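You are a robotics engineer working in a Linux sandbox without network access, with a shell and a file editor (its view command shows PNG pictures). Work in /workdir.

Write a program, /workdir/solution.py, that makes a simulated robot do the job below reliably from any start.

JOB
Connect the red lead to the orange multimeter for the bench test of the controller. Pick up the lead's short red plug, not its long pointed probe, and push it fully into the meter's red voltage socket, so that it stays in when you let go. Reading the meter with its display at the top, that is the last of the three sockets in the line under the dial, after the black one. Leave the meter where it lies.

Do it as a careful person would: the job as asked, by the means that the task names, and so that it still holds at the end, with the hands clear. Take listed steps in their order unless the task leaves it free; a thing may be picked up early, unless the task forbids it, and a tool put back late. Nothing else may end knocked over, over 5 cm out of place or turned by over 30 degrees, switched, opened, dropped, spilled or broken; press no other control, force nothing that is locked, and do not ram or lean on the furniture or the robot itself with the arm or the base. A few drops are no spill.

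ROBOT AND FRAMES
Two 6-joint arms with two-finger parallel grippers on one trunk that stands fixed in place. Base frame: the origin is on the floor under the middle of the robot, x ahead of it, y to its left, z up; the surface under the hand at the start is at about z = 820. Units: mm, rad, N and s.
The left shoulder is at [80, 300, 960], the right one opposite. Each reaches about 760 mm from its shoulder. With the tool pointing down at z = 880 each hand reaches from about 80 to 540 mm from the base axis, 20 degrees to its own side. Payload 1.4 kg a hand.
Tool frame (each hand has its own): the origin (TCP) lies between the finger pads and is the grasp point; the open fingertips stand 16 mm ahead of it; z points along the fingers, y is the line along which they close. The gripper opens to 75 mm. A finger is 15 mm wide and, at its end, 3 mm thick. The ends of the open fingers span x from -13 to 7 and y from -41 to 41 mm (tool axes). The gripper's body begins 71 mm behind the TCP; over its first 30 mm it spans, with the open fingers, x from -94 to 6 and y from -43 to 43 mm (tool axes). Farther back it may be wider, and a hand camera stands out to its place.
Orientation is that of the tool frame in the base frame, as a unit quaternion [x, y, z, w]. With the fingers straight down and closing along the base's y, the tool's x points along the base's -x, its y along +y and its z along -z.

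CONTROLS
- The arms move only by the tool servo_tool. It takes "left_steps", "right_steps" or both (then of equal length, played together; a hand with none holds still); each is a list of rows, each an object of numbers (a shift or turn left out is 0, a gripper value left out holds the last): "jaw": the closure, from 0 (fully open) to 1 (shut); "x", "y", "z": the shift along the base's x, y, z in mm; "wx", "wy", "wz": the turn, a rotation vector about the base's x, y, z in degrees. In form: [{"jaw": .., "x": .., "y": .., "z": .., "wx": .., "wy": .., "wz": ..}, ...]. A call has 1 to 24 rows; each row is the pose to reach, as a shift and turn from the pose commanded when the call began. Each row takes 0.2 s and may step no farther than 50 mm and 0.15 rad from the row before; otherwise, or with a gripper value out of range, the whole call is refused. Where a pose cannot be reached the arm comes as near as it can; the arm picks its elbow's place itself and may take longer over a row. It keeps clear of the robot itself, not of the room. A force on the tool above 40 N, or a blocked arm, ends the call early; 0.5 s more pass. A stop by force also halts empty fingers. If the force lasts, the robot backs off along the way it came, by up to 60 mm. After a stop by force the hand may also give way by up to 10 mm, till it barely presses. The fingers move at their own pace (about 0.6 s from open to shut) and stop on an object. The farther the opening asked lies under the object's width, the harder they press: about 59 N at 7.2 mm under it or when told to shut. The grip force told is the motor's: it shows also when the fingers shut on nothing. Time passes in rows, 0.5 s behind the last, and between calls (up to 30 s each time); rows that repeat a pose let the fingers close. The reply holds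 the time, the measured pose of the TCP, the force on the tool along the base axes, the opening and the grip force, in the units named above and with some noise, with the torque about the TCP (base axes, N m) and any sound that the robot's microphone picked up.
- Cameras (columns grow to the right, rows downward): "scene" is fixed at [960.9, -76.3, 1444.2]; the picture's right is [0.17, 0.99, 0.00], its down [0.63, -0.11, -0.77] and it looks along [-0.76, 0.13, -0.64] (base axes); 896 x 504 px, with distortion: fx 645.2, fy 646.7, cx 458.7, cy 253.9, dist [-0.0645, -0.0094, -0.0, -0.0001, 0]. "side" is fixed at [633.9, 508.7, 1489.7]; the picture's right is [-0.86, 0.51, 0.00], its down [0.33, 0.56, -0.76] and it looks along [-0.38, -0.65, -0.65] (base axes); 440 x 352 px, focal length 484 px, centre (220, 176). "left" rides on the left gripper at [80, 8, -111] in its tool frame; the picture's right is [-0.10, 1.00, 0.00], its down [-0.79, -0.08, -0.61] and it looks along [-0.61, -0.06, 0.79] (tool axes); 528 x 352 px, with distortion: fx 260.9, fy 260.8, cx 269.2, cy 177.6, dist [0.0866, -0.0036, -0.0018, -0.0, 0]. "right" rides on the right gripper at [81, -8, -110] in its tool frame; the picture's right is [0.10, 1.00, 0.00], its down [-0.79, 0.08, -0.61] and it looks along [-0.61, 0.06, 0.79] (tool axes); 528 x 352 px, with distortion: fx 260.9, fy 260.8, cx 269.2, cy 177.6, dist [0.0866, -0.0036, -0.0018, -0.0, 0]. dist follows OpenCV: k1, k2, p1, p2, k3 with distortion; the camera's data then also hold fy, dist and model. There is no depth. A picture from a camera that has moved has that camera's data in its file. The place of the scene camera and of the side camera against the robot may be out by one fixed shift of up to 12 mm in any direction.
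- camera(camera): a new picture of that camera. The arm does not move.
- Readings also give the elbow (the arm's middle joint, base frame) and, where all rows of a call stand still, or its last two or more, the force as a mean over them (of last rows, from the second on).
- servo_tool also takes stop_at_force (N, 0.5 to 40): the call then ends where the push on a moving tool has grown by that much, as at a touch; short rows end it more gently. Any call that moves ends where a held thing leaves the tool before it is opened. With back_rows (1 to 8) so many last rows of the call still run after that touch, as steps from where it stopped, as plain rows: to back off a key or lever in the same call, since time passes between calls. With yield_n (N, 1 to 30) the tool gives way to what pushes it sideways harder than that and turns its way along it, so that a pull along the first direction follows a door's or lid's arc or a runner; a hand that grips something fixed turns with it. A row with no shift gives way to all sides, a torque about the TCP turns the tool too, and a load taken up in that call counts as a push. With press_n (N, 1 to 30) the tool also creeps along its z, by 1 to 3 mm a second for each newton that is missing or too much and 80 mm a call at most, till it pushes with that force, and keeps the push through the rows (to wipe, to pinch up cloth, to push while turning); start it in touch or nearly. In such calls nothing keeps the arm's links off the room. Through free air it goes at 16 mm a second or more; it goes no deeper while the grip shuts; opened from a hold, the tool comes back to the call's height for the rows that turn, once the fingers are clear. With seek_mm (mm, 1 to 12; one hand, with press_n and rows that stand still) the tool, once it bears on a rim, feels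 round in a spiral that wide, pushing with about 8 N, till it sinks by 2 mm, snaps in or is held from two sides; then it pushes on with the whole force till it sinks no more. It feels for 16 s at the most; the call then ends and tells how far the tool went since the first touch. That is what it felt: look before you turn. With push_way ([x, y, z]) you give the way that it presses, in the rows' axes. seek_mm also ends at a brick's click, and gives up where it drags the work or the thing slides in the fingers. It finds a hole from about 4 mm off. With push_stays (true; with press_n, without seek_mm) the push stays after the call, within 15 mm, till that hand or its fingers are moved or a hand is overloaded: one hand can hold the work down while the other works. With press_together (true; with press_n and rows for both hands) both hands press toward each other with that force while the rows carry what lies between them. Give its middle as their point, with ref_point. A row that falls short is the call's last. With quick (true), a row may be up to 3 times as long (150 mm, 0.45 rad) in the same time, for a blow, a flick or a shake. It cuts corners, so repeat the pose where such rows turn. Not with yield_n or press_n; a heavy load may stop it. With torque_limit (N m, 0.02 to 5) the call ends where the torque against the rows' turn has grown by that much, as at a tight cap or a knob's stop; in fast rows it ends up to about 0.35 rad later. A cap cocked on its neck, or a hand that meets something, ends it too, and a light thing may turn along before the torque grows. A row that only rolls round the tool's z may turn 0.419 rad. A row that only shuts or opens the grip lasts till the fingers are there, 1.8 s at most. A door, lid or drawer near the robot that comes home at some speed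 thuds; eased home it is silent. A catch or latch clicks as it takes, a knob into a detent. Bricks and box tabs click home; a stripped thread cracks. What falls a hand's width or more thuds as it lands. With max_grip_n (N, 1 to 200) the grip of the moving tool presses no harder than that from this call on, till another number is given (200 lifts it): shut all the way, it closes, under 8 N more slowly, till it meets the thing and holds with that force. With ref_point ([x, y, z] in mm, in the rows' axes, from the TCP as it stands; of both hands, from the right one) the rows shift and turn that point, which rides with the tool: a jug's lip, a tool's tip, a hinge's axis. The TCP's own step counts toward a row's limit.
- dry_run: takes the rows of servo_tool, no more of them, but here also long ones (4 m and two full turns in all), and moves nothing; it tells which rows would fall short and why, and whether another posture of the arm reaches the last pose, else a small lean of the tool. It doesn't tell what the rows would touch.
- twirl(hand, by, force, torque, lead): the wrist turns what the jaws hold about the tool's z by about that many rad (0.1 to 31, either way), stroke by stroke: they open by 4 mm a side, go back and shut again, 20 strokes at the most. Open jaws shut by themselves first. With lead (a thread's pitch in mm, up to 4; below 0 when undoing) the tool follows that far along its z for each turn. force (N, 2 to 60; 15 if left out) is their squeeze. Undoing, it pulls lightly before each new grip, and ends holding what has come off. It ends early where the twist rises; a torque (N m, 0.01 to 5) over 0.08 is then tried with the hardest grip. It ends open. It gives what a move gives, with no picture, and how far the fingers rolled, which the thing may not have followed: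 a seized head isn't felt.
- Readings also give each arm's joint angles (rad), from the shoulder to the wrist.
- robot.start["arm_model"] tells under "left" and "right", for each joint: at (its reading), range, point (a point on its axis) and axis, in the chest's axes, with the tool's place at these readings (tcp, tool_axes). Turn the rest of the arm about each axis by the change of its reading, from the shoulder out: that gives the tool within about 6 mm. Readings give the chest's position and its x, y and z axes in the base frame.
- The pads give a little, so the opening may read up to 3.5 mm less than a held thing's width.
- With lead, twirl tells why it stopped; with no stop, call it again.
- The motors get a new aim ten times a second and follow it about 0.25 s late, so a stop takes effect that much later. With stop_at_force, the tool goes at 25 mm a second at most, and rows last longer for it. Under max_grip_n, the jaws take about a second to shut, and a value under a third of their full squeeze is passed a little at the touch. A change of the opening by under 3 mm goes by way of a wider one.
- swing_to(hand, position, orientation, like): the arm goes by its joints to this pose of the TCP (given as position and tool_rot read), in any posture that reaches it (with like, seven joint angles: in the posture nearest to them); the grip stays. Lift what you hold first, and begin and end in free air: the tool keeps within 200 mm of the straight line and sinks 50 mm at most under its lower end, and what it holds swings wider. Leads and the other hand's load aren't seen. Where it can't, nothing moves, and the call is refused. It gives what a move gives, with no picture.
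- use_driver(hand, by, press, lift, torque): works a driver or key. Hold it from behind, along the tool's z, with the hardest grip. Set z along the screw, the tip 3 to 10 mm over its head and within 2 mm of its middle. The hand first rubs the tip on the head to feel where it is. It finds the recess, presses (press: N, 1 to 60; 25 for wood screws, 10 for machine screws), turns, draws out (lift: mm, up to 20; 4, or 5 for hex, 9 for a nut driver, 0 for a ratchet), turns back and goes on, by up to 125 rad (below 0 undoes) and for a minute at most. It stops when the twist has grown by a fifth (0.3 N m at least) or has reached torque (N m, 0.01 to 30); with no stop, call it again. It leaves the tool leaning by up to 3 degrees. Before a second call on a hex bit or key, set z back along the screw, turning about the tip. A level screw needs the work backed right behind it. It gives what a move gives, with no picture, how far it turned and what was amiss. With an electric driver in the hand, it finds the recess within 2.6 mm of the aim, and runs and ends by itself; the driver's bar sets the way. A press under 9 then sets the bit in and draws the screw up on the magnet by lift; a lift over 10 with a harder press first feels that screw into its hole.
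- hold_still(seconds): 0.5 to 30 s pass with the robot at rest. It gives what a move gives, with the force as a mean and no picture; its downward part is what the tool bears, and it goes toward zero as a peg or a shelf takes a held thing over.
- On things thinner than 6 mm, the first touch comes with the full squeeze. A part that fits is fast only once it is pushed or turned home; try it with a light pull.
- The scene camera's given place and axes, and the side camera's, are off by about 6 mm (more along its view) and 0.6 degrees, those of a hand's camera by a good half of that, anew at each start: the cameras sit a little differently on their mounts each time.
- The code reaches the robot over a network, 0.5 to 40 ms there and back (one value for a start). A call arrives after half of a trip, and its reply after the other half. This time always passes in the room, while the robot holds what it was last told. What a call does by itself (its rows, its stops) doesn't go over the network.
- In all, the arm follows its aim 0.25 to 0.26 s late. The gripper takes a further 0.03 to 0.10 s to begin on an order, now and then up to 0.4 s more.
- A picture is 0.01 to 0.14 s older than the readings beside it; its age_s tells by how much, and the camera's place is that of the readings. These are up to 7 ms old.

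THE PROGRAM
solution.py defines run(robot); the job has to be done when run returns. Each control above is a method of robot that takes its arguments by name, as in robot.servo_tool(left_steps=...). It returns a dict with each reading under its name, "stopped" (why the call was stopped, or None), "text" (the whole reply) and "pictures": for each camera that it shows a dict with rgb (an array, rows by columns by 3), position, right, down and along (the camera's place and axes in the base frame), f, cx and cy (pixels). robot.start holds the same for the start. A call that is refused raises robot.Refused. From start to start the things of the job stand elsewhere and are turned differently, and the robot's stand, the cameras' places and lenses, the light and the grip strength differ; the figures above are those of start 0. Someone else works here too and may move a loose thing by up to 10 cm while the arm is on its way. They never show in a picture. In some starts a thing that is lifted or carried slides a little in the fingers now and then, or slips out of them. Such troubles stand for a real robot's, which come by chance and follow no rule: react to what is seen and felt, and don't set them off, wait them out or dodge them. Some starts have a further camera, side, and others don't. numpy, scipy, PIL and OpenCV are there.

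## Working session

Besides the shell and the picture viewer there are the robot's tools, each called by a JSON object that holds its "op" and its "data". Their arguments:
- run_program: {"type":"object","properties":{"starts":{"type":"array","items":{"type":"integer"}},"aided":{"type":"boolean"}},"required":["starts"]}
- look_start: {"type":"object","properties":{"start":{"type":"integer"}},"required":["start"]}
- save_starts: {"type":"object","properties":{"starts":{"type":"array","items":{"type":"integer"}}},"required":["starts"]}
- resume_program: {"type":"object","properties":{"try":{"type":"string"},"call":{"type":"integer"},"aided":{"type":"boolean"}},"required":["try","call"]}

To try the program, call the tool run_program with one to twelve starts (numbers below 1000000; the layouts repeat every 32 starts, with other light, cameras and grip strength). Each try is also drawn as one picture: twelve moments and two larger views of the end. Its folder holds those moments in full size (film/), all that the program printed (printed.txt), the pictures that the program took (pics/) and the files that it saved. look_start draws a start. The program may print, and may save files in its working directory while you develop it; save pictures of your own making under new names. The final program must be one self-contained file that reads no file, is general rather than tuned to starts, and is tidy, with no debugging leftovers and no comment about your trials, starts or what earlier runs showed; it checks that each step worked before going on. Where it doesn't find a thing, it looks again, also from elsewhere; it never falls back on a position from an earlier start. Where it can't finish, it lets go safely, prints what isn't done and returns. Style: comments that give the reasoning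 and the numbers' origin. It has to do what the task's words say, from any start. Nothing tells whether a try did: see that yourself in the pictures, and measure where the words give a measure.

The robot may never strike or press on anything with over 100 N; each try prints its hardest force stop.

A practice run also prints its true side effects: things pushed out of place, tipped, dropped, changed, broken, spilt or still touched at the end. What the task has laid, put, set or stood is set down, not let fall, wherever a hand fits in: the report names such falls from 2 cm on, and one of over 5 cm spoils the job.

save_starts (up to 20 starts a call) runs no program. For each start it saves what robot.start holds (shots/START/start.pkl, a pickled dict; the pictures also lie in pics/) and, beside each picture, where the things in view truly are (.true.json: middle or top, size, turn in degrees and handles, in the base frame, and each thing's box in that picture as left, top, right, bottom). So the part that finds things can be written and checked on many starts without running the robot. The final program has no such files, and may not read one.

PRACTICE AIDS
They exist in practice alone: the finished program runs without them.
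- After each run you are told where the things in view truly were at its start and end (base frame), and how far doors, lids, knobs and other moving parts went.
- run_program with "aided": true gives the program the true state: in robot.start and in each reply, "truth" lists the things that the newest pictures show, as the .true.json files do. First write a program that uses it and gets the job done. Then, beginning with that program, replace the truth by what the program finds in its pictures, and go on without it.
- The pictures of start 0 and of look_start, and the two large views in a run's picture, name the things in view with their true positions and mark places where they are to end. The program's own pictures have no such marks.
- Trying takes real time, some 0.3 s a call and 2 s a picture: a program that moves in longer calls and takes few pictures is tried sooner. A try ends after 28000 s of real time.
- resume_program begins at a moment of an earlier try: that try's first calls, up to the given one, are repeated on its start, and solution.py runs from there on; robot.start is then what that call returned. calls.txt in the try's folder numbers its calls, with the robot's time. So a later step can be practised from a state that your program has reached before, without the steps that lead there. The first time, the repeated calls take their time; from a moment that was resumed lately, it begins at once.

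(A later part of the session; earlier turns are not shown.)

```bash
cd /workdir; ls; ls src dev runs; wc -l src/*.py; cat src/a_geom.py src/b_meter.py
```

```text
dev
pics
runs
shots
solution.py
src
start0
dev:
T.pkl
arm2.py
armlib.py
crop.py
e2.py
e3.py
e4.py
face.py
kin.py
load.py
m.png
m2.png
mont.py
obs.pkl
sheet.py
sheet0.png
sheet1.png
sheet2.png
sheet3.png
t1.py
t10.py
t11.py
t12.py
t13.py
t14.py
t15.py
t16.py
t17.py
t2.py
t3.py
t4.py
t5.py
t6.py
t7.py
t8.py
t9.py
vis.py

runs:
003_start0
004_start20
004_start9
005_start10
006_start9
007_start20
007_start9
008_start1
008_start26
008_start7
009_start1
009_start7

src:
a_geom.py
b_meter.py
c_plug.py
d_arm.py
e_job.py
z_dbg.py
  147 src/a_geom.py
  172 src/b_meter.py
  130 src/c_plug.py
  255 src/d_arm.py
  250 src/e_job.py
   57 src/z_dbg.py
 1011 total
"""Plug the red test lead into the V socket of the orange multimeter.

The meter is found by laying a drawing of its face over the pictures, the plug by the outline
of its red body.  The arm's readings are some millimetres and degrees out, so each picture of
the hand camera also corrects a model of the arm.  Units are mm, rad and N.
"""
import cv2
import numpy as np
from scipy.spatial.transform import Rotation

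UP = np.array([0., 0., 1.])
TABLE_Z = 820.                  # given; a few mm of error are taken up by the arm's model


class Trouble(Exception):
    """A step did not work; the text says what was seen or felt."""


# ---------------------------------------------------------------- geometry

def unit(v):
    return v / np.linalg.norm(v, axis=-1, keepdims=True)


def skew(v):
    return np.array([[0., -v[2], v[1]], [v[2], 0., -v[0]], [-v[1], v[0], 0.]])


def turn(axis, angle):
    k = skew(axis)
    return np.eye(3) + np.sin(angle) * k + (1 - np.cos(angle)) * k @ k


def from_rotvec(w):
    return Rotation.from_rotvec(w).as_matrix()


def rotvec(rot):
    return Rotation.from_matrix(rot).as_rotvec()


def tool_rot(heading, lean):
    """Fingers closing level and pointing down, leaning by `lean` toward the compass `heading`."""
    return turn(UP, heading) @ turn([0, 1, 0], -lean) @ np.diag([-1., 1., -1.])


class Chain:
    """Forward and inverse kinematics of one arm, from the robot's own arm model."""

    def __init__(self, start, side):
        model = start['arm_model'][side]
        chest, origin = np.array(start['chest axes'], float).T, np.array(start['chest position'])
        self.joints = [i for i, a in enumerate(model['axis']) if np.linalg.norm(a) > .5]
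        self.home = np.array(model['at'])[self.joints]
        self.limits = np.array(model['range'])[self.joints]
        self.points = np.array(model['point'])[self.joints] @ chest.T + origin
        self.axes = unit(np.array(model['axis'])[self.joints] @ chest.T)
        self.tcp = chest @ model['tcp'] + origin
        self.rot = Rotation.from_matrix(chest @ np.array(model['tool_axes']).T).as_matrix()

    def forward(self, q):
        """The tool's place and rotation, and their Jacobian."""
        rot, shift, points, axes = np.eye(3), np.zeros(3), [], []
        for axis, point, angle in zip(self.axes, self.points, q - self.home):
            points.append(rot @ point + shift)
            axes.append(rot @ axis)
            step = turn(axis, angle)
            shift, rot = shift + rot @ (point - step @ point), rot @ step
        p, axes = rot @ self.tcp + shift, np.array(axes)
        return p, rot @ self.rot, np.vstack([np.cross(axes, p - points).T, axes.T])

    def inverse(self, p, rot, margin=0.):
        """Joint angles for a pose that keep `margin` from the joints' limits, or None."""
        q = self.home.copy()
        weight = np.array([1, 1, 1, 200, 200, 200])         # a turn counts at a 200 mm lever
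        for _ in range(25):
            at, has, jac = self.forward(q)
            error, jac = weight * np.r_[p - at, rotvec(rot @ has.T)], jac * weight[:, None]
            if np.linalg.norm(error) < .02:
                return q
            step = np.linalg.solve(jac.T @ jac + 4 * np.eye(6), jac.T @ error)
            q = np.clip(q + step * min(1, .4 / np.abs(step).max()),
                        self.limits[:, 0] + margin, self.limits[:, 1] - margin)
        return None

    def bearing(self, p):
        """The compass heading from the shoulder to p."""
        return np.arctan2(p[1] - self.points[0][1], p[0] - self.points[0][0])


def blur(image, sigma):
    return cv2.GaussianBlur(image, (0, 0), sigma)


def sample(image, uv):
    uv = uv.astype(np.float32)
    return cv2.remap(image, uv[..., 0], uv[..., 1], cv2.INTER_LINEAR)


class View:
    """A picture with its camera: place p, axes rot (right, down, along) and lens."""

    def __init__(self, picture):
        self.rgb = picture['rgb'].astype(np.float32)
        self.p = np.array(picture['position'], float)
        axes = np.array([picture['right'], picture['down'], picture['along']], float).T
        self.rot = Rotation.from_matrix(axes).as_matrix()
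        self.f = np.array([picture['f'], picture.get('fy', picture['f'])], float)
        self.centre = np.array([picture['cx'], picture['cy']], float)
        self.dist = np.array(picture.get('dist', np.zeros(5)), float)
        self.size = np.array(self.rgb.shape[1::-1])
        # R - 2G + B is near zero for grey, wood and orange alike and large for red plastic.
        # Its median over the picture is the camera's tint.
        self.light = self.rgb.sum(-1) + 30
        red = self.rgb @ np.array([1, -2, 1], np.float32)
        self.red = red - np.median(red / self.light) * self.light

    def local(self, points):
        return (np.asarray(points, float) - self.p) @ self.rot

    def pixel(self, local):
        depth = np.maximum(local[..., 2], 1e-3)
        x, y = local[..., 0] / depth, local[..., 1] / depth
        r2 = np.minimum(x * x + y * y, 3)                   # the lens model folds back farther out
        k1, k2, p1, p2, k3 = self.dist
        gain = 1 + r2 * (k1 + r2 * (k2 + r2 * k3))
        return np.stack([x * gain + 2 * p1 * x * y + p2 * (r2 + 2 * x * x),
                         y * gain + p1 * (r2 + 2 * y * y) + 2 * p2 * x * y], -1) * self.f + self.centre

    def project(self, points):
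        return self.pixel(self.local(points))

    def ray(self, uv):
        """Directions of pixels in the camera's axes, scaled to depth 1."""
        uv = np.asarray(uv, float)
        lens = np.array([[self.f[0], 0, self.centre[0]], [0, self.f[1], self.centre[1]], [0, 0, 1]])
        flat = cv2.undistortPointsIter(uv.reshape(-1, 1, 2), lens, self.dist, None, None, (3, 30, 1e-8))
        return np.concatenate([flat.reshape(uv.shape), np.ones(uv.shape[:-1] + (1,))], -1)

    def on_level(self, uv, z):
        way = self.ray(uv) @ self.rot.T
        return self.p + way * ((z - self.p[2]) / np.minimum(way[..., 2], -1e-3))[..., None]

    def shows(self, uv, border=0):
        return np.all((uv >= border) & (uv <= self.size - 1 - border), axis=-1)


# ---------------------------------------------------------------- the meter

# The meter's own frame: origin in the middle of its face, y toward the display, z up.
# All figures are measured on pictures of the meter.
FACE_Z = TABLE_Z + 32
CASE = np.array([37., 67.])             # half width and half length
DIAL = np.array([0., -7.4])
SOCKET = np.array([19.25, -46.65, 0.])  # "V OHM", the last of 10A, COM and V OHM
WHITE, GREY, PINK, GREEN = (190, 190, 190), (165, 165, 165), (175, 100, 92), (125, 175, 145)
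PRINT = [('Durravane', -23.2, 3.6, 54.2, 58.4, WHITE),      # text, left, right, bottom, top
         ('DM', 7.0, 15.1, 54.3, 58.3, WHITE), ('40', 16.9, 23.0, 54.2, 58.3, WHITE),
         ('OFF', -5.4, 5.6, 15.2, 19.3, PINK), ('200V', -24.3, -13.8, 6.8, 10.2, WHITE),
         ('OHM', 15.9, 26.2, 3.3, 6.9, WHITE), ('20V', -29.6, -19.3, -13.9, -9.3, WHITE),
         ('DC', -28.1, -22.7, -29.1, -26.1, WHITE), ('VOLTS', -21.7, -9.1, -29.1, -26.1, WHITE),
         ('CONTINUITY', 6.3, 28.5, -29.1, -26.1, GREEN),
         ('10A', -24.7, -16.6, -39.0, -35.5, WHITE), ('COM', -7.9, 2.5, -38.9, -35.4, WHITE),
         ('V', 11.5, 14.5, -39.0, -35.5, WHITE), ('OHM', 15.9, 26.2, -38.9, -35.5, WHITE),
         ('600', -17.8, -11.3, -58.5, -55.2, GREY), ('V', -10.3, -7.5, -58.5, -55.2, GREY),
         ('MAX', -6.2, 2.2, -58.5, -55.2, GREY), ('FUSED', 4.4, 17.7, -58.5, -55.2, GREY)]
FACE_PX, FACE_HALF = 4, (36, 68)        # the drawing's pixels per mm, and its half size in mm


def draw_face():
    k = 3 * FACE_PX                     # drawn three times too fine, for smooth edges
    image = np.full((2 * FACE_HALF[1] * k, 2 * FACE_HALF[0] * k, 3), (215, 135, 30), np.float32)

    def at(x, y):
        return int(round((x + FACE_HALF[0]) * k - .5)), int(round((FACE_HALF[1] - y) * k - .5))

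    cv2.rectangle(image, at(-30.5, 61.5), at(30.5, -61.5), (62, 62, 64), -1)        # panel
    cv2.rectangle(image, at(-23.7, 48.8), at(23.7, 29.6), (115, 125, 105), -1)      # display
    cv2.rectangle(image, at(-26.7, -32.6), at(26.7, -34.2), (165, 115, 110), -1)    # rule
    cv2.circle(image, at(*DIAL), int(17 * k), (45, 45, 46), -1)
    cv2.circle(image, at(*DIAL), int(17.6 * k), WHITE, int(.8 * k))
    for angle in np.radians(np.arange(0, 360, 15)):
        way = np.array([np.cos(angle), np.sin(angle)])
        cv2.line(image, at(*(DIAL + 17.8 * way)), at(*(DIAL + 20.2 * way)), WHITE, int(.8 * k))
    for x, colour in ((-SOCKET[0], (135, 50, 45)), (0, (42, 42, 44)), (SOCKET[0], (135, 50, 45))):
        cv2.circle(image, at(x, SOCKET[1]), int(4.7 * k), colour, -1)
        cv2.circle(image, at(x, SOCKET[1]), int(2.4 * k), (25, 15, 12), -1)
    for text, left, right, bottom, top, colour in PRINT:
        ink = np.zeros((80, 900), np.uint8)
        cv2.putText(ink, text, (10, 60), cv2.FONT_HERSHEY_SIMPLEX, 2, 255, 9)
        x, y, w, h = cv2.boundingRect(ink)
        (u0, v0), (u1, v1) = at(left, top), at(right, bottom)
        ink = cv2.resize(ink[y:y + h, x:x + w], (u1 - u0, v1 - v0), interpolation=cv2.INTER_AREA)
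        image[v0:v1, u0:u1] += ink[..., None] / 255 * (np.array(colour) - image[v0:v1, u0:u1])
    return cv2.resize(image, None, fx=1 / 3, fy=1 / 3, interpolation=cv2.INTER_AREA)


FACE = draw_face()


def meter_frame(meter):
    """Origin and axes of the meter's frame, from its (x, y, yaw)."""
    return np.array([meter[0], meter[1], FACE_Z]), turn(UP, meter[2])


def socket_of(meter):
    origin, axes = meter_frame(meter)
    return origin + axes @ SOCKET


def gap_to_meter(meter, points):
    """How far points lie from the meter's case, seen from above; 0 over it."""
    origin, axes = meter_frame(meter)
    local = ((np.asarray(points) - origin) @ axes)[..., :2]
    return np.linalg.norm(np.maximum(np.abs(local) - CASE, 0), axis=-1)


def search_face(view, middle, reach):
    """The likeliest (x, y, yaw) of the meter within `reach` of `middle`, best first.

    The picture is redrawn as seen from straight above and compared with the drawing, turned
    in steps of 6 degrees.  Only detail of a few mm is kept, which makes light and tint matter little.
    """
    def detail(image):
        return cv2.resize(blur(image, 1.2) - blur(image, 6), None, fx=.5, fy=.5, interpolation=cv2.INTER_AREA)

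    half = int(reach + 75)
    x, y = np.meshgrid(np.arange(-half, half + 1.), np.arange(half, -half - 1., -1))
    uv = view.project(np.stack([x + middle[0], y + middle[1], np.full_like(x, FACE_Z)], -1))
    above = detail(sample(blur(view.rgb, .6), np.clip(uv, 0, view.size - 1)))
    above += np.random.default_rng(0).normal(0, 2, above.shape).astype(np.float32)  # blank areas score 0
    pattern = detail(cv2.resize(FACE, None, fx=1 / FACE_PX, fy=1 / FACE_PX,
                                interpolation=cv2.INTER_AREA))[2:-2, 2:-2]
    n, found = above.shape[0], []
    c = (n - 1) / 2
    for degrees in range(0, 360, 6):
        turned = cv2.warpAffine(above, cv2.getRotationMatrix2D((c, c), -degrees, 1), (n, n),
                                borderMode=cv2.BORDER_REFLECT)
        _, score, _, (u, v) = cv2.minMaxLoc(cv2.matchTemplate(turned, pattern, cv2.TM_CCOEFF_NORMED))
        offset = 2 * np.array([u + (pattern.shape[1] - 1) / 2 - c, c - v - (pattern.shape[0] - 1) / 2, 0])
        place = middle[:2] + (turn(UP, np.radians(degrees)) @ offset)[:2]
        found.append((score, np.r_[place, np.radians(degrees)]))
    distinct = []
    for _, meter in sorted(found, key=lambda f: -f[0]):
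        if all(np.linalg.norm(meter[:2] - m[:2]) > 20 or np.cos(meter[2] - m[2]) < .9 for m in distinct):
            distinct.append(meter)
    return distinct[:3]


def fit_face(view, meter):
    """Refine the meter's pose in the camera's axes by matching the drawing, coarse to fine.

    Returns its origin, its axes, a score (about 0.9 in full view, over 0.5 when partly hidden,
    under 0.4 when wrong) and the covariance of the pose; or None if too little is in the picture.
    Patches that don't look like the drawing, such as fingers and leads, get no weight.
    """
    origin, axes = meter_frame(meter)
    t, rot = t0, rot0 = view.local(origin), view.rot.T @ axes
    corners = np.array([[x, y, 0.] for x in (-32, 32) for y in (-62, 62)]) @ rot.T + t
    if corners[:, 2].max() < 40 or (rot.T @ t)[2] > -10:
        return None
    uv = view.pixel(np.maximum(corners, [-np.inf, -np.inf, 20]))
    (u0, v0), (u1, v1) = np.clip([uv.min(0) - 14, uv.max(0) + 14], 0, view.size).astype(int)
    if u1 - u0 < 25 or v1 - v0 < 20:
        return None
    image = view.rgb[v0:v1, u0:u1]
    rays = view.ray(np.stack(np.meshgrid(np.arange(u0, u1), np.arange(v0, v1)), -1)).astype(np.float32)
    fine_rays = cv2.resize(rays, None, fx=3, fy=3, interpolation=cv2.INTER_LINEAR)
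    focal = view.f[0]
    drawing = blur(FACE, max(.3, FACE_PX * np.linalg.norm(t) / focal / 6))
    prior = np.repeat([10., .07], 3) ** -2                  # the first guess is this good (mm, rad)

    def hit(directions):
        eye, way = (-rot.T @ t).astype(np.float32), directions @ rot.astype(np.float32)
        slope = -way[..., :2] / np.minimum(way[..., 2:], -1e-3)
        return eye[:2] + slope * eye[2], slope, -eye[2] / np.minimum(way[..., 2], -1e-3)

    for sigma in (2.5, 1.4, .7):
        window = 2 * sigma + 2
        for _ in range(5):
            texel = (hit(fine_rays)[0] * [1, -1] + FACE_HALF) * FACE_PX - .5
            drawn = cv2.resize(sample(drawing, texel), (u1 - u0, v1 - v0), interpolation=cv2.INTER_AREA)
            xy, slope, depth = hit(rays)
            # Only the flat print counts: not the display, nor the dial and what it hides.
            flat = np.all(np.abs(xy) < [29.6, 60], -1) & ~np.all(np.abs(xy - [0, 39.2]) < [21, 7], -1)
            for height, radii in ((0, (16, 16)), (3, (16, 16)), (5, (4.5, 16)), (8, (4.5, 16))):
                flat &= np.linalg.norm((xy - height * slope - DIAL) / radii, axis=-1) > 1
            if flat.sum() < 150:
                return None
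            mask = flat.astype(np.float32)

            def band(a, inner):
                near, far = (blur(a * mask[..., None], s) / (blur(mask, s)[..., None] + 1e-4)
                             for s in (inner, window))
                return (near - far) * mask[..., None]

            seen, want = band(image, sigma), band(drawn, np.hypot(sigma, .6))
            sw, ss, ww = (blur((a * b).sum(-1), window) for a, b in ((seen, want), (seen, seen), (want, want)))
            alike = sw / np.sqrt((ss + 8) * (ww + 8))
            weight = (np.clip(alike, .1 if sigma > 2 else 0, 1) ** (2 if sigma > 1 else 4)
                      * cv2.erode(mask, np.ones((3, 3))) / (ss + .15 * ss[flat].mean() + 8) / (4 * sigma ** 2 + 1))
            scaled = want * np.sqrt((ss + 8) / (ww + 8))[..., None]
            used = weight > 0
            gy, gx = (g[used] for g in np.gradient((seen + scaled) / 2, axis=(0, 1)))
            points = rays[used] * depth[used][:, None]
            x, y, z = points.T[..., None]
            pull = np.stack([gx, gy, -(gx * x + gy * y) / z], -1) * (focal / z)[..., None]
            jac = np.concatenate([pull, np.cross((points - t)[:, None], pull)], -1).reshape(-1, 6)
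            weighted = jac.T * np.repeat(weight[used], 3)
            info = weighted @ jac + np.diag(prior)
            step = np.linalg.solve(info, prior * np.r_[t0 - t, rotvec(rot0 @ rot.T)]
                                   - weighted @ (seen - scaled)[used].ravel())
            t, rot = t + step[:3], from_rotvec(step[3:]) @ rot
            if np.abs(step[:3]).max() < .1 * sigma and np.abs(step[3:]).max() < .002 * sigma:
                break
    contrast = (want * want).sum(-1)
    return t, rot, float((np.clip(alike, 0, 1) * contrast).sum() / contrast.sum()), np.linalg.inv(info)
```

```bash
cd /workdir; cat src/c_plug.py src/d_arm.py
```

```text
# ---------------------------------------------------------------- the plug

# The plug is a red cylinder on a metal pin; the lead leaves its side near the top.
BODY_RADIUS, BODY_LENGTH, PIN_LENGTH = 4.55, 13.7, 8.15
TO_TIP = BODY_LENGTH / 2 + PIN_LENGTH   # from the body's middle, which is "the plug's place"
STANDING_Z = TABLE_Z + TO_TIP


def plug_outline(view, centre, axis):
    """Pixels round the body's outline and their outward normals; centre and axis in camera axes.

    Rows 0-6 are the top end, 7-13 the end with the pin, the rest the two sides.
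    """
    sight = unit(centre)
    across = unit(np.cross(axis, sight))
    along = np.cross(sight, across)                         # the axis as it appears
    depthwise = np.cross(axis, across)
    depthwise = depthwise * np.sign(depthwise @ along + 1e-9)
    arc = np.radians(np.linspace(40, 140, 7))[:, None]
    rim = BODY_LENGTH / 2 * axis + BODY_RADIUS * (np.cos(arc) * across + np.sin(arc) * depthwise)
    rim_normal = unit(np.cos(arc) * (depthwise @ along) * across + np.sin(arc) * along)
    side = np.linspace(-.4, .4, 7)[:, None] * BODY_LENGTH * axis + BODY_RADIUS * across
    side_normal = np.tile(across, (7, 1))
    points = centre + np.vstack([rim, -rim, side, -side])
    uv = view.pixel(points)
    return uv, view.pixel(points + np.vstack([rim_normal, -rim_normal, side_normal, -side_normal])) - uv


def red_edges(view, uv, normals):
    """Where red ends along each normal, in mm from uv, and how surely (0 to 1)."""
    steps = np.arange(-3.5, 3.51, .25)
    line = uv[:, None] + steps[:, None] * normals[:, None]
    red, light = sample(view.red, line), sample(view.light, line)
    # A camera's blur spreads an edge over some 3 pixels.
    k = int(np.clip(round(1.6 / np.linalg.norm(normals, axis=1).mean() / .25), 3, 7))
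    drop = red[:, :-2 * k] - red[:, 2 * k:]
    best = (drop * (1 - (steps[k:-k] / 5) ** 2)).argmax(1)
    rows = np.arange(len(uv))
    inside, outside = red[rows, best], red[rows, best + 2 * k]
    through = red[rows[:, None], best[:, None] + np.arange(2 * k + 1)]
    filled = np.clip((through - outside[:, None]) / np.maximum(inside - outside, 1)[:, None], 0, 1)
    edge = steps[best] + .25 * (filled.sum(1) - .5)
    # Red plastic has R - 2G + B of 0.15 to 0.5 of its brightness, other things under 0.06.
    sure = (np.clip((inside / np.maximum(light[rows, best], 1) - .06) / .06, 0, 1)
            * np.clip(2 - 4 * outside / np.maximum(inside, 1), 0, 1))
    return edge, sure * view.shows(uv, 3)


def fit_plug(view, centre, axis, slack, pinched=False):
    """Fit the body's outline to the picture; centre and axis in camera axes.

    `slack` is how far the guess may be out in depth (mm) and tilt (rad).  Fingers hide the
    sides of a pinched plug, so its width then tells nothing.  Returns centre, axis, a score
    (the share of the outline that is found, if all within it is red) and the centre's covariance.
    """
    sight = unit(centre)
    across = unit(np.cross(axis, sight))
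    frame = np.array([across, np.cross(sight, across), sight]).T
    prior = np.array([10, 10, slack[0], slack[1], slack[1], 2 if pinched else .05]) ** -2.
    sides = np.arange(28)[:, None] >= 14

    def posed(x):
        return centre + frame @ x[:3], from_rotvec(x[3] * sight + x[4] * across) @ axis

    def outline(x):
        uv, normals = plug_outline(view, *posed(x))
        return uv + x[5] * sides * normals, normals

    x = np.array([0, 0, 0, 0, 0, -1. * pinched])
    for spread in (2., 1.5, 1., .7, .5):
        uv, normals = outline(x)
        edge, sure = red_edges(view, uv, normals)
        per_px = normals / (normals ** 2).sum(1, keepdims=True)
        jac = np.array([((outline(x + d)[0] - uv) * per_px).sum(1) / .01 for d in .01 * np.eye(6)]).T
        noise = .6 * np.linalg.norm(per_px, axis=1)         # 0.6 px, as neighbours err alike
        weight = sure / (1 + (edge / spread) ** 2) ** 2 / noise ** 2
        info = jac.T * weight @ jac + np.diag(prior)
        x = x + np.linalg.solve(info, jac.T @ (weight * edge) - prior * x)
    uv, normals = outline(x)
    edge, sure = red_edges(view, uv, normals)
    inner = uv.mean(0) + np.array([.2, .45, .7])[:, None, None] * (uv - uv.mean(0))
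    filled = np.clip((sample(view.red, inner) / np.maximum(sample(view.light, inner), 1) - .05) / .06, 0, 1)
    score = np.mean(sure * np.exp(-(edge / .9) ** 2)) * filled.mean() ** 3
    return (*posed(x), score, frame @ np.linalg.inv(info)[:3, :3] @ frame.T)


def red_spots(view, z):
    """Places at height z where the picture is red over a patch as thick as the plug."""
    share = blur(view.red / view.light, 1.)
    depth = cv2.distanceTransform((share > np.maximum(.08, .45 * cv2.dilate(share, np.ones((7, 7)))))
                                  .astype(np.uint8), cv2.DIST_L2, 5)
    depth = blur(depth, 1.)
    v, u = np.nonzero((depth >= cv2.dilate(depth, np.ones((5, 5)))) & (depth > 1))
    if not len(u):
        return []
    places = view.on_level(np.c_[u, v], z)
    radius = depth[v, u] * view.local(places)[:, 2] / view.f[0]
    return places[(radius > 2.4) & (radius < 8)]


def search_plug(view, middle, reach):
    """(score, place) of all that looks like the plug standing on the table, best first."""
    found = []
    for place in red_spots(view, STANDING_Z):
        if np.linalg.norm((place - middle)[:2]) < reach:
            guess = view.local(place)
            centre, _, score, _ = fit_plug(view, guess, view.rot[2], (.03 * guess[2], .1))
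            found.append((score, view.on_level(view.pixel(centre), STANDING_Z)))
    distinct = []
    for score, place in sorted(found, key=lambda f: -f[0]):
        if all(np.linalg.norm(place - p) > 8 for _, p in distinct):
            distinct.append((score, place))
    return distinct


def lead_in_the_way(sightings, heading, opening):
    """How much (0 to 1) of the lead stands where open fingers with that heading come down.

    A point beside the plug's top belongs to the lead only if every picture is red there;
    loops that lie on the table fall elsewhere in each.  Sightings are (view, plug's place).
    """
    x, y, z = np.meshgrid(np.arange(-9, 9.1, 1.5), opening / 2 + np.array([-3., 0, 3]), [0., 2, 4, 6])
    grid = np.stack([np.r_[x, x], np.r_[y, -y], np.r_[z, z]], -1).reshape(-1, 3) @ turn(UP, heading).T
    red = np.ones(len(grid))
    for view, place in sightings:
        uv = view.project(place + grid)[None]
        red = np.minimum(red, np.clip((sample(view.red / view.light, uv)[0] - .05) / .06, 0, 1))
    return min(1., red.sum() / 8)       # a lead that crosses the space fills some 8 points


# ---------------------------------------------------------------- the arm

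# A joint stops about this far short of its command (rad), from the shoulder to the wrist.
FRICTION = np.array([4, 12, 5, 5, 4, 5]) * 1e-3
TIP_CORNER = np.array([5.5, 1.7, 16.])  # a fingertip as its camera sees it: tool axes, y from the pad
TIP_SHAPE = np.array([(-2, 0), (-3.3, 2), (-3.8, 4), (-5.9, 16), (-5.9, 30), (25, 30), (2, 0)])  # px
CLEAR_Z = FACE_Z + 55                   # at this height the TCP passes over all on the table


def find_fingertips(view, guesses):
    """Pixels of the two dark fingertips near the guesses, or None."""
    grey = blur(view.rgb[..., 0], .5)
    c, s = unit(guesses[1] - guesses[0])
    tips = []
    for mirror, guess in zip((-1, 1), guesses):
        shape = (TIP_SHAPE * [mirror, 1]) @ np.array([[c, s], [-s, c]]) + [16, 7]
        pattern = np.ones((25 * 8, 33 * 8), np.float32)
        cv2.fillPoly(pattern, [np.round(shape * 8 + 3.5).astype(np.int32)], 0)
        pattern = blur(cv2.resize(pattern, None, fx=1 / 8, fy=1 / 8, interpolation=cv2.INTER_AREA), .8)
        u0, v0 = np.round(guess).astype(int) - [16 + 22, 7 + 22]
        match = cv2.matchTemplate(grey[v0:v0 + 25 + 44, u0:u0 + 33 + 44], pattern, cv2.TM_CCOEFF_NORMED)
        v, u = np.array(np.unravel_index(match[1:-1, 1:-1].argmax(), (43, 43))) + 1
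        if match[v, u] < .9:
            return None
        between = [.5 * (a - c_) / min(a - 2 * b + c_, -1e-9)
                   for a, b, c_ in (match[v, u - 1:u + 2], match[v - 1:v + 2, u])]
        tips.append(np.array([u0 + u + 16, v0 + v + 7]) + between)
    return np.array(tips)


class Arm:
    """One arm, with a Kalman filter for what its readings don't tell.

    The filter's state is: the joints' offsets (0-5), the camera's shift and turn on its mount
    (6-11), the meter's x, y and yaw (12-14) and the place of the plug on the table (15-17).
    """

    def __init__(self, robot, side):
        self.robot, self.side, self.reply = robot, side, robot.start
        self.chain = Chain(robot.start, side)
        view = View(robot.start['pictures'][side])
        p, rot = self.read_pose()
        self.cam_p, self.cam_rot = rot.T @ (view.p - p), rot.T @ view.rot
        self.offsets, self.meter, self.plug = np.zeros(6), np.zeros(3), np.zeros(3)
        self.cov = np.diag(np.r_[[.03] * 6, 3, 3, 7, [.008] * 3, [1] * 6] ** 2)
        self.command = self.q_seen = self.joints()
        self.rest = p + 80 * UP, rot
        self.jaw, self.heard, self.tip_looks = 0., '', 0
        self.see_fingers(view)

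    # -- readings

    def read(self, name):
        return self.reply[f'{self.side}_{name}']

    def read_pose(self):
        return np.array(self.read('position'), float), Rotation.from_quat(self.read('tool_rot')).as_matrix()

    def joints(self):
        """The joint readings, which are rounded, refined by the finer reading of the TCP."""
        q = np.array(self.read('joint angles'))[self.chain.joints]
        p, _, jac = self.chain.forward(q)
        jac = jac[:3] / .1
        return q + np.linalg.solve(jac.T @ jac + np.eye(6) / .0005 ** 2, jac.T @ (self.read_pose()[0] - p) / .1)

    def pose(self):
        """Where the tool truly is, by the best knowledge."""
        return self.chain.forward(self.joints() + self.offsets)[:2]

    # -- looking

    def look(self):
        view = View(self.robot.camera(camera=self.side)['pictures'][self.side])
        # The offsets drift as the joints move: by their play at first, then with the posture.
        q = self.joints()
        moved, self.q_seen = np.abs(q - self.q_seen), q
        drift = np.minimum(moved, [.004, .002, .002, .002, .002, .002]) + .004 * moved + .0003
        self.cov[:6, :6] += np.diag(drift ** 2)
        if self.tip_looks < 3 and self.jaw == 0:
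            self.see_fingers(view)
        return self.place(view)

    def place(self, view):
        p, rot = self.pose()
        view.p, view.rot = p + rot @ self.cam_p, rot @ self.cam_rot
        return view

    def correct(self, view, jac, error, noise):
        gain = self.cov @ jac.T @ np.linalg.inv(jac @ self.cov @ jac.T + noise)
        x = gain @ error
        self.cov = (np.eye(18) - gain @ jac) @ self.cov
        self.offsets, self.meter, self.plug = self.offsets + x[:6], self.meter + x[12:15], self.plug + x[15:]
        self.cam_p, self.cam_rot = self.cam_p + self.cam_rot @ x[6:9], self.cam_rot @ from_rotvec(x[9:12])
        self.place(view)

    def forget(self, first, spread):
        """Start three states of the filter afresh."""
        part = slice(first, first + 3)
        self.cov[part], self.cov[:, part] = 0, 0
        self.cov[part, part] = np.diag(np.square(spread))

    def point_jacobian(self, view, point):
        """How a fixed point and fixed axes shift and turn in the camera's axes with the state."""
        p, _, arm = self.chain.forward(self.joints() + self.offsets)
        jac = np.zeros((6, 18))
        jac[:3, :6] = -view.rot.T @ (arm[:3] - skew(point - p) @ arm[3:])
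        jac[3:, :6] = -view.rot.T @ arm[3:]
        jac[:3, 6:12] = np.c_[-np.eye(3), skew(view.local(point))]
        jac[3:, 9:12] = -np.eye(3)
        return jac

    def see_fingers(self, view):
        """The fingertips in the picture tell how the camera sits on the hand."""
        corner = TIP_CORNER + [0, self.read('width') / 2, 0]
        local = (np.array([corner * [1, -1, 1], corner]) - self.cam_p) @ self.cam_rot
        tips = find_fingertips(view, view.pixel(local))
        if tips is None:
            return
        jac = np.zeros((4, 18))
        for k, (x, y, z) in enumerate(local):
            lens = view.f[0] / z * np.array([[1, 0, -x / z], [0, 1, -y / z]])
            jac[2 * k:2 * k + 2, 6:12] = lens @ np.c_[-np.eye(3), skew(local[k])]
        self.correct(view, jac, (tips - view.pixel(local)).ravel(), np.eye(4) * .5 ** 2)
        self.tip_looks += 1

    def use_face(self, view, fit):
        """Take a fit of the meter's face into the filter, if it is a good one."""
        if fit is None or fit[2] < .45 or fit[3][2, 2] > 3 ** 2:
            return False
        t, rot, _, noise = fit
        origin, axes = meter_frame(self.meter)
        jac = self.point_jacobian(view, origin)
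        jac[:3, 12:14], jac[3:, 14] = view.rot.T[:, :2], view.rot[2]
        error = np.r_[t - view.local(origin), rotvec(rot @ (view.rot.T @ axes).T)]
        noise = noise + np.diag(np.repeat([.1, .001], 3) ** 2)
        if error @ np.linalg.solve(jac @ self.cov @ jac.T + noise, error) > 40:     # it has been shifted
            self.forget(12, (10, 10, .2))
        self.correct(view, jac, error, noise)
        return True

    def track_meter(self, view):
        return self.use_face(view, fit_face(view, self.meter))

    def search_meter(self, view, middle, reach):
        for guess in search_face(view, middle, reach):
            fit = fit_face(view, guess)
            if fit is not None and fit[2] > .55 and fit[3][2, 2] < 3 ** 2:
                self.meter = guess
                self.forget(12, (100, 100, 1))
                return self.use_face(view, fit)
        return False

    def track_plug(self, view, reach=20):
        """Find the standing plug near where it is expected, and take that into the filter."""
        found = search_plug(view, self.plug, reach)
        if not found:
            return False
        guess = unit(view.local(found[0][1])) * np.linalg.norm(view.local(self.plug))
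        centre, _, score, noise = fit_plug(view, guess, view.rot[2], (20, .1))
        if score < .45:
            return False
        jac = self.point_jacobian(view, self.plug)[:3]
        jac[:, 15:] = view.rot.T
        error = centre - view.local(self.plug)
        noise = noise + .2 ** 2 * np.eye(3) + .02 ** 2 * np.outer(centre, centre)
        if error @ np.linalg.solve(jac @ self.cov @ jac.T + noise, error) > 25:     # it has been shifted
            self.forget(15, (10, 10, 1))
        self.correct(view, jac, error, noise)
        return True

    # -- moving

    def play(self, path, loaded=False, **options):
        """Send joint commands as rows of the tool servo; False if they were stopped."""
        for first in range(0, len(path), 24):
            p0, rot0, _ = self.chain.forward(self.command)
            rows = []
            for q in path[first:first + 24]:
                p, rot, _ = self.chain.forward(q)
                values = np.r_[p - p0, np.degrees(rotvec(rot @ rot0.T)), self.jaw]
                rows.append(dict(zip(('x', 'y', 'z', 'wx', 'wy', 'wz', 'jaw'), map(float, values))))
            self.reply = self.robot.servo_tool(**{f'{self.side}_steps': rows}, **options)
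            self.command = q
            self.heard += ''.join(line for line in self.reply['text'].splitlines() if 'heard' in line)
            # When the robot stops or falls short, its own command restarts from where it is.
            if self.reply['stopped'] or not loaded and np.abs(self.command - self.joints()).max() > .06:
                self.command = self.joints()
                return False
        return True

    def reaches(self, p, rot):
        return self.chain.inverse(p, rot, .06) is not None

    def move(self, p, rot, speed=170):
        """Go to a true pose along a straight line of the joints, at `speed` mm/s at the most."""
        goal = self.chain.inverse(p, rot)
        if goal is None:
            raise Trouble(f'the {self.side} arm does not reach {np.round(p)}')
        goal = goal - self.offsets
        way = goal - self.joints()
        goal = goal + .85 * FRICTION * np.clip(way / .004, -1, 1)
        poses = [self.chain.forward(q) for q in np.linspace(self.command, goal, 9)]
        rows = 8 * max(max(np.linalg.norm(a[0] - b[0]) / (.2 * speed), np.linalg.norm(rotvec(a[1] @ b[1].T)) / .12)
                       for a, b in zip(poses, poses[1:]))
        if not self.play([*np.linspace(self.command, goal, int(rows) + 2)[1:], goal]):
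            raise Trouble(f'the {self.side} arm was held up on its way ({self.reply["stopped"] or "fell short"})')

    def nudge(self, shift):
        """Shift the TCP by a few mm with the elbow and the wrist alone.

        The shoulder's two joints stick and have play; what the tool turns by this is about a degree.
        """
        step = np.zeros(6)
        step[2:5] = np.linalg.solve(self.chain.forward(self.command)[2][:3, 2:5], shift)
        return self.play([self.command + step])

    def miss(self, point, target):
        """From a point of the tool (tool axes) to a target."""
        p, rot = self.pose()
        return target - p - rot @ point

    def settle(self, point, target, tries=8):
        """Bring a point of the tool onto a target, in steps too small to make the joints jump."""
        for _ in range(tries):
            error = self.miss(point, target)
            if np.linalg.norm(error[:2]) < .5 and abs(error[2]) < .9:
                break
            self.nudge(np.clip(.7 * error, -2, 2))

    def grip(self, opening):
        self.jaw = 1 - opening / 75
        self.play([self.command] * 4)

    def rise(self):
        p, rot = self.pose()
        if p[2] < CLEAR_Z - 5:
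            lifted = np.r_[p[:2], CLEAR_Z]
            while not self.reaches(lifted, rot) and np.linalg.norm(lifted[:2] - p[:2]) < 60:
                lifted = lifted - 5 * turn(UP, self.chain.bearing(p))[:, 0]     # reach shrinks with height
            self.move(lifted, rot, 100)

    def look_at(self, target, distance, swing=0.):
        """Take a picture of a place from as steeply above as the arm reaches, or return None."""
        sight = self.cam_p + self.cam_rot @ unit(np.array([0, -.28, 1])) * distance  # clear of the fingers
        for lean in np.radians(np.arange(0, 50, 5)):
            rot = tool_rot(self.chain.bearing(target) + swing, lean)
            p = target - rot @ sight
            p[2] = max(p[2], CLEAR_Z)
            if self.reaches(p, rot):
                self.rise()
                self.move(p, rot)
                return self.look()
        return None
```

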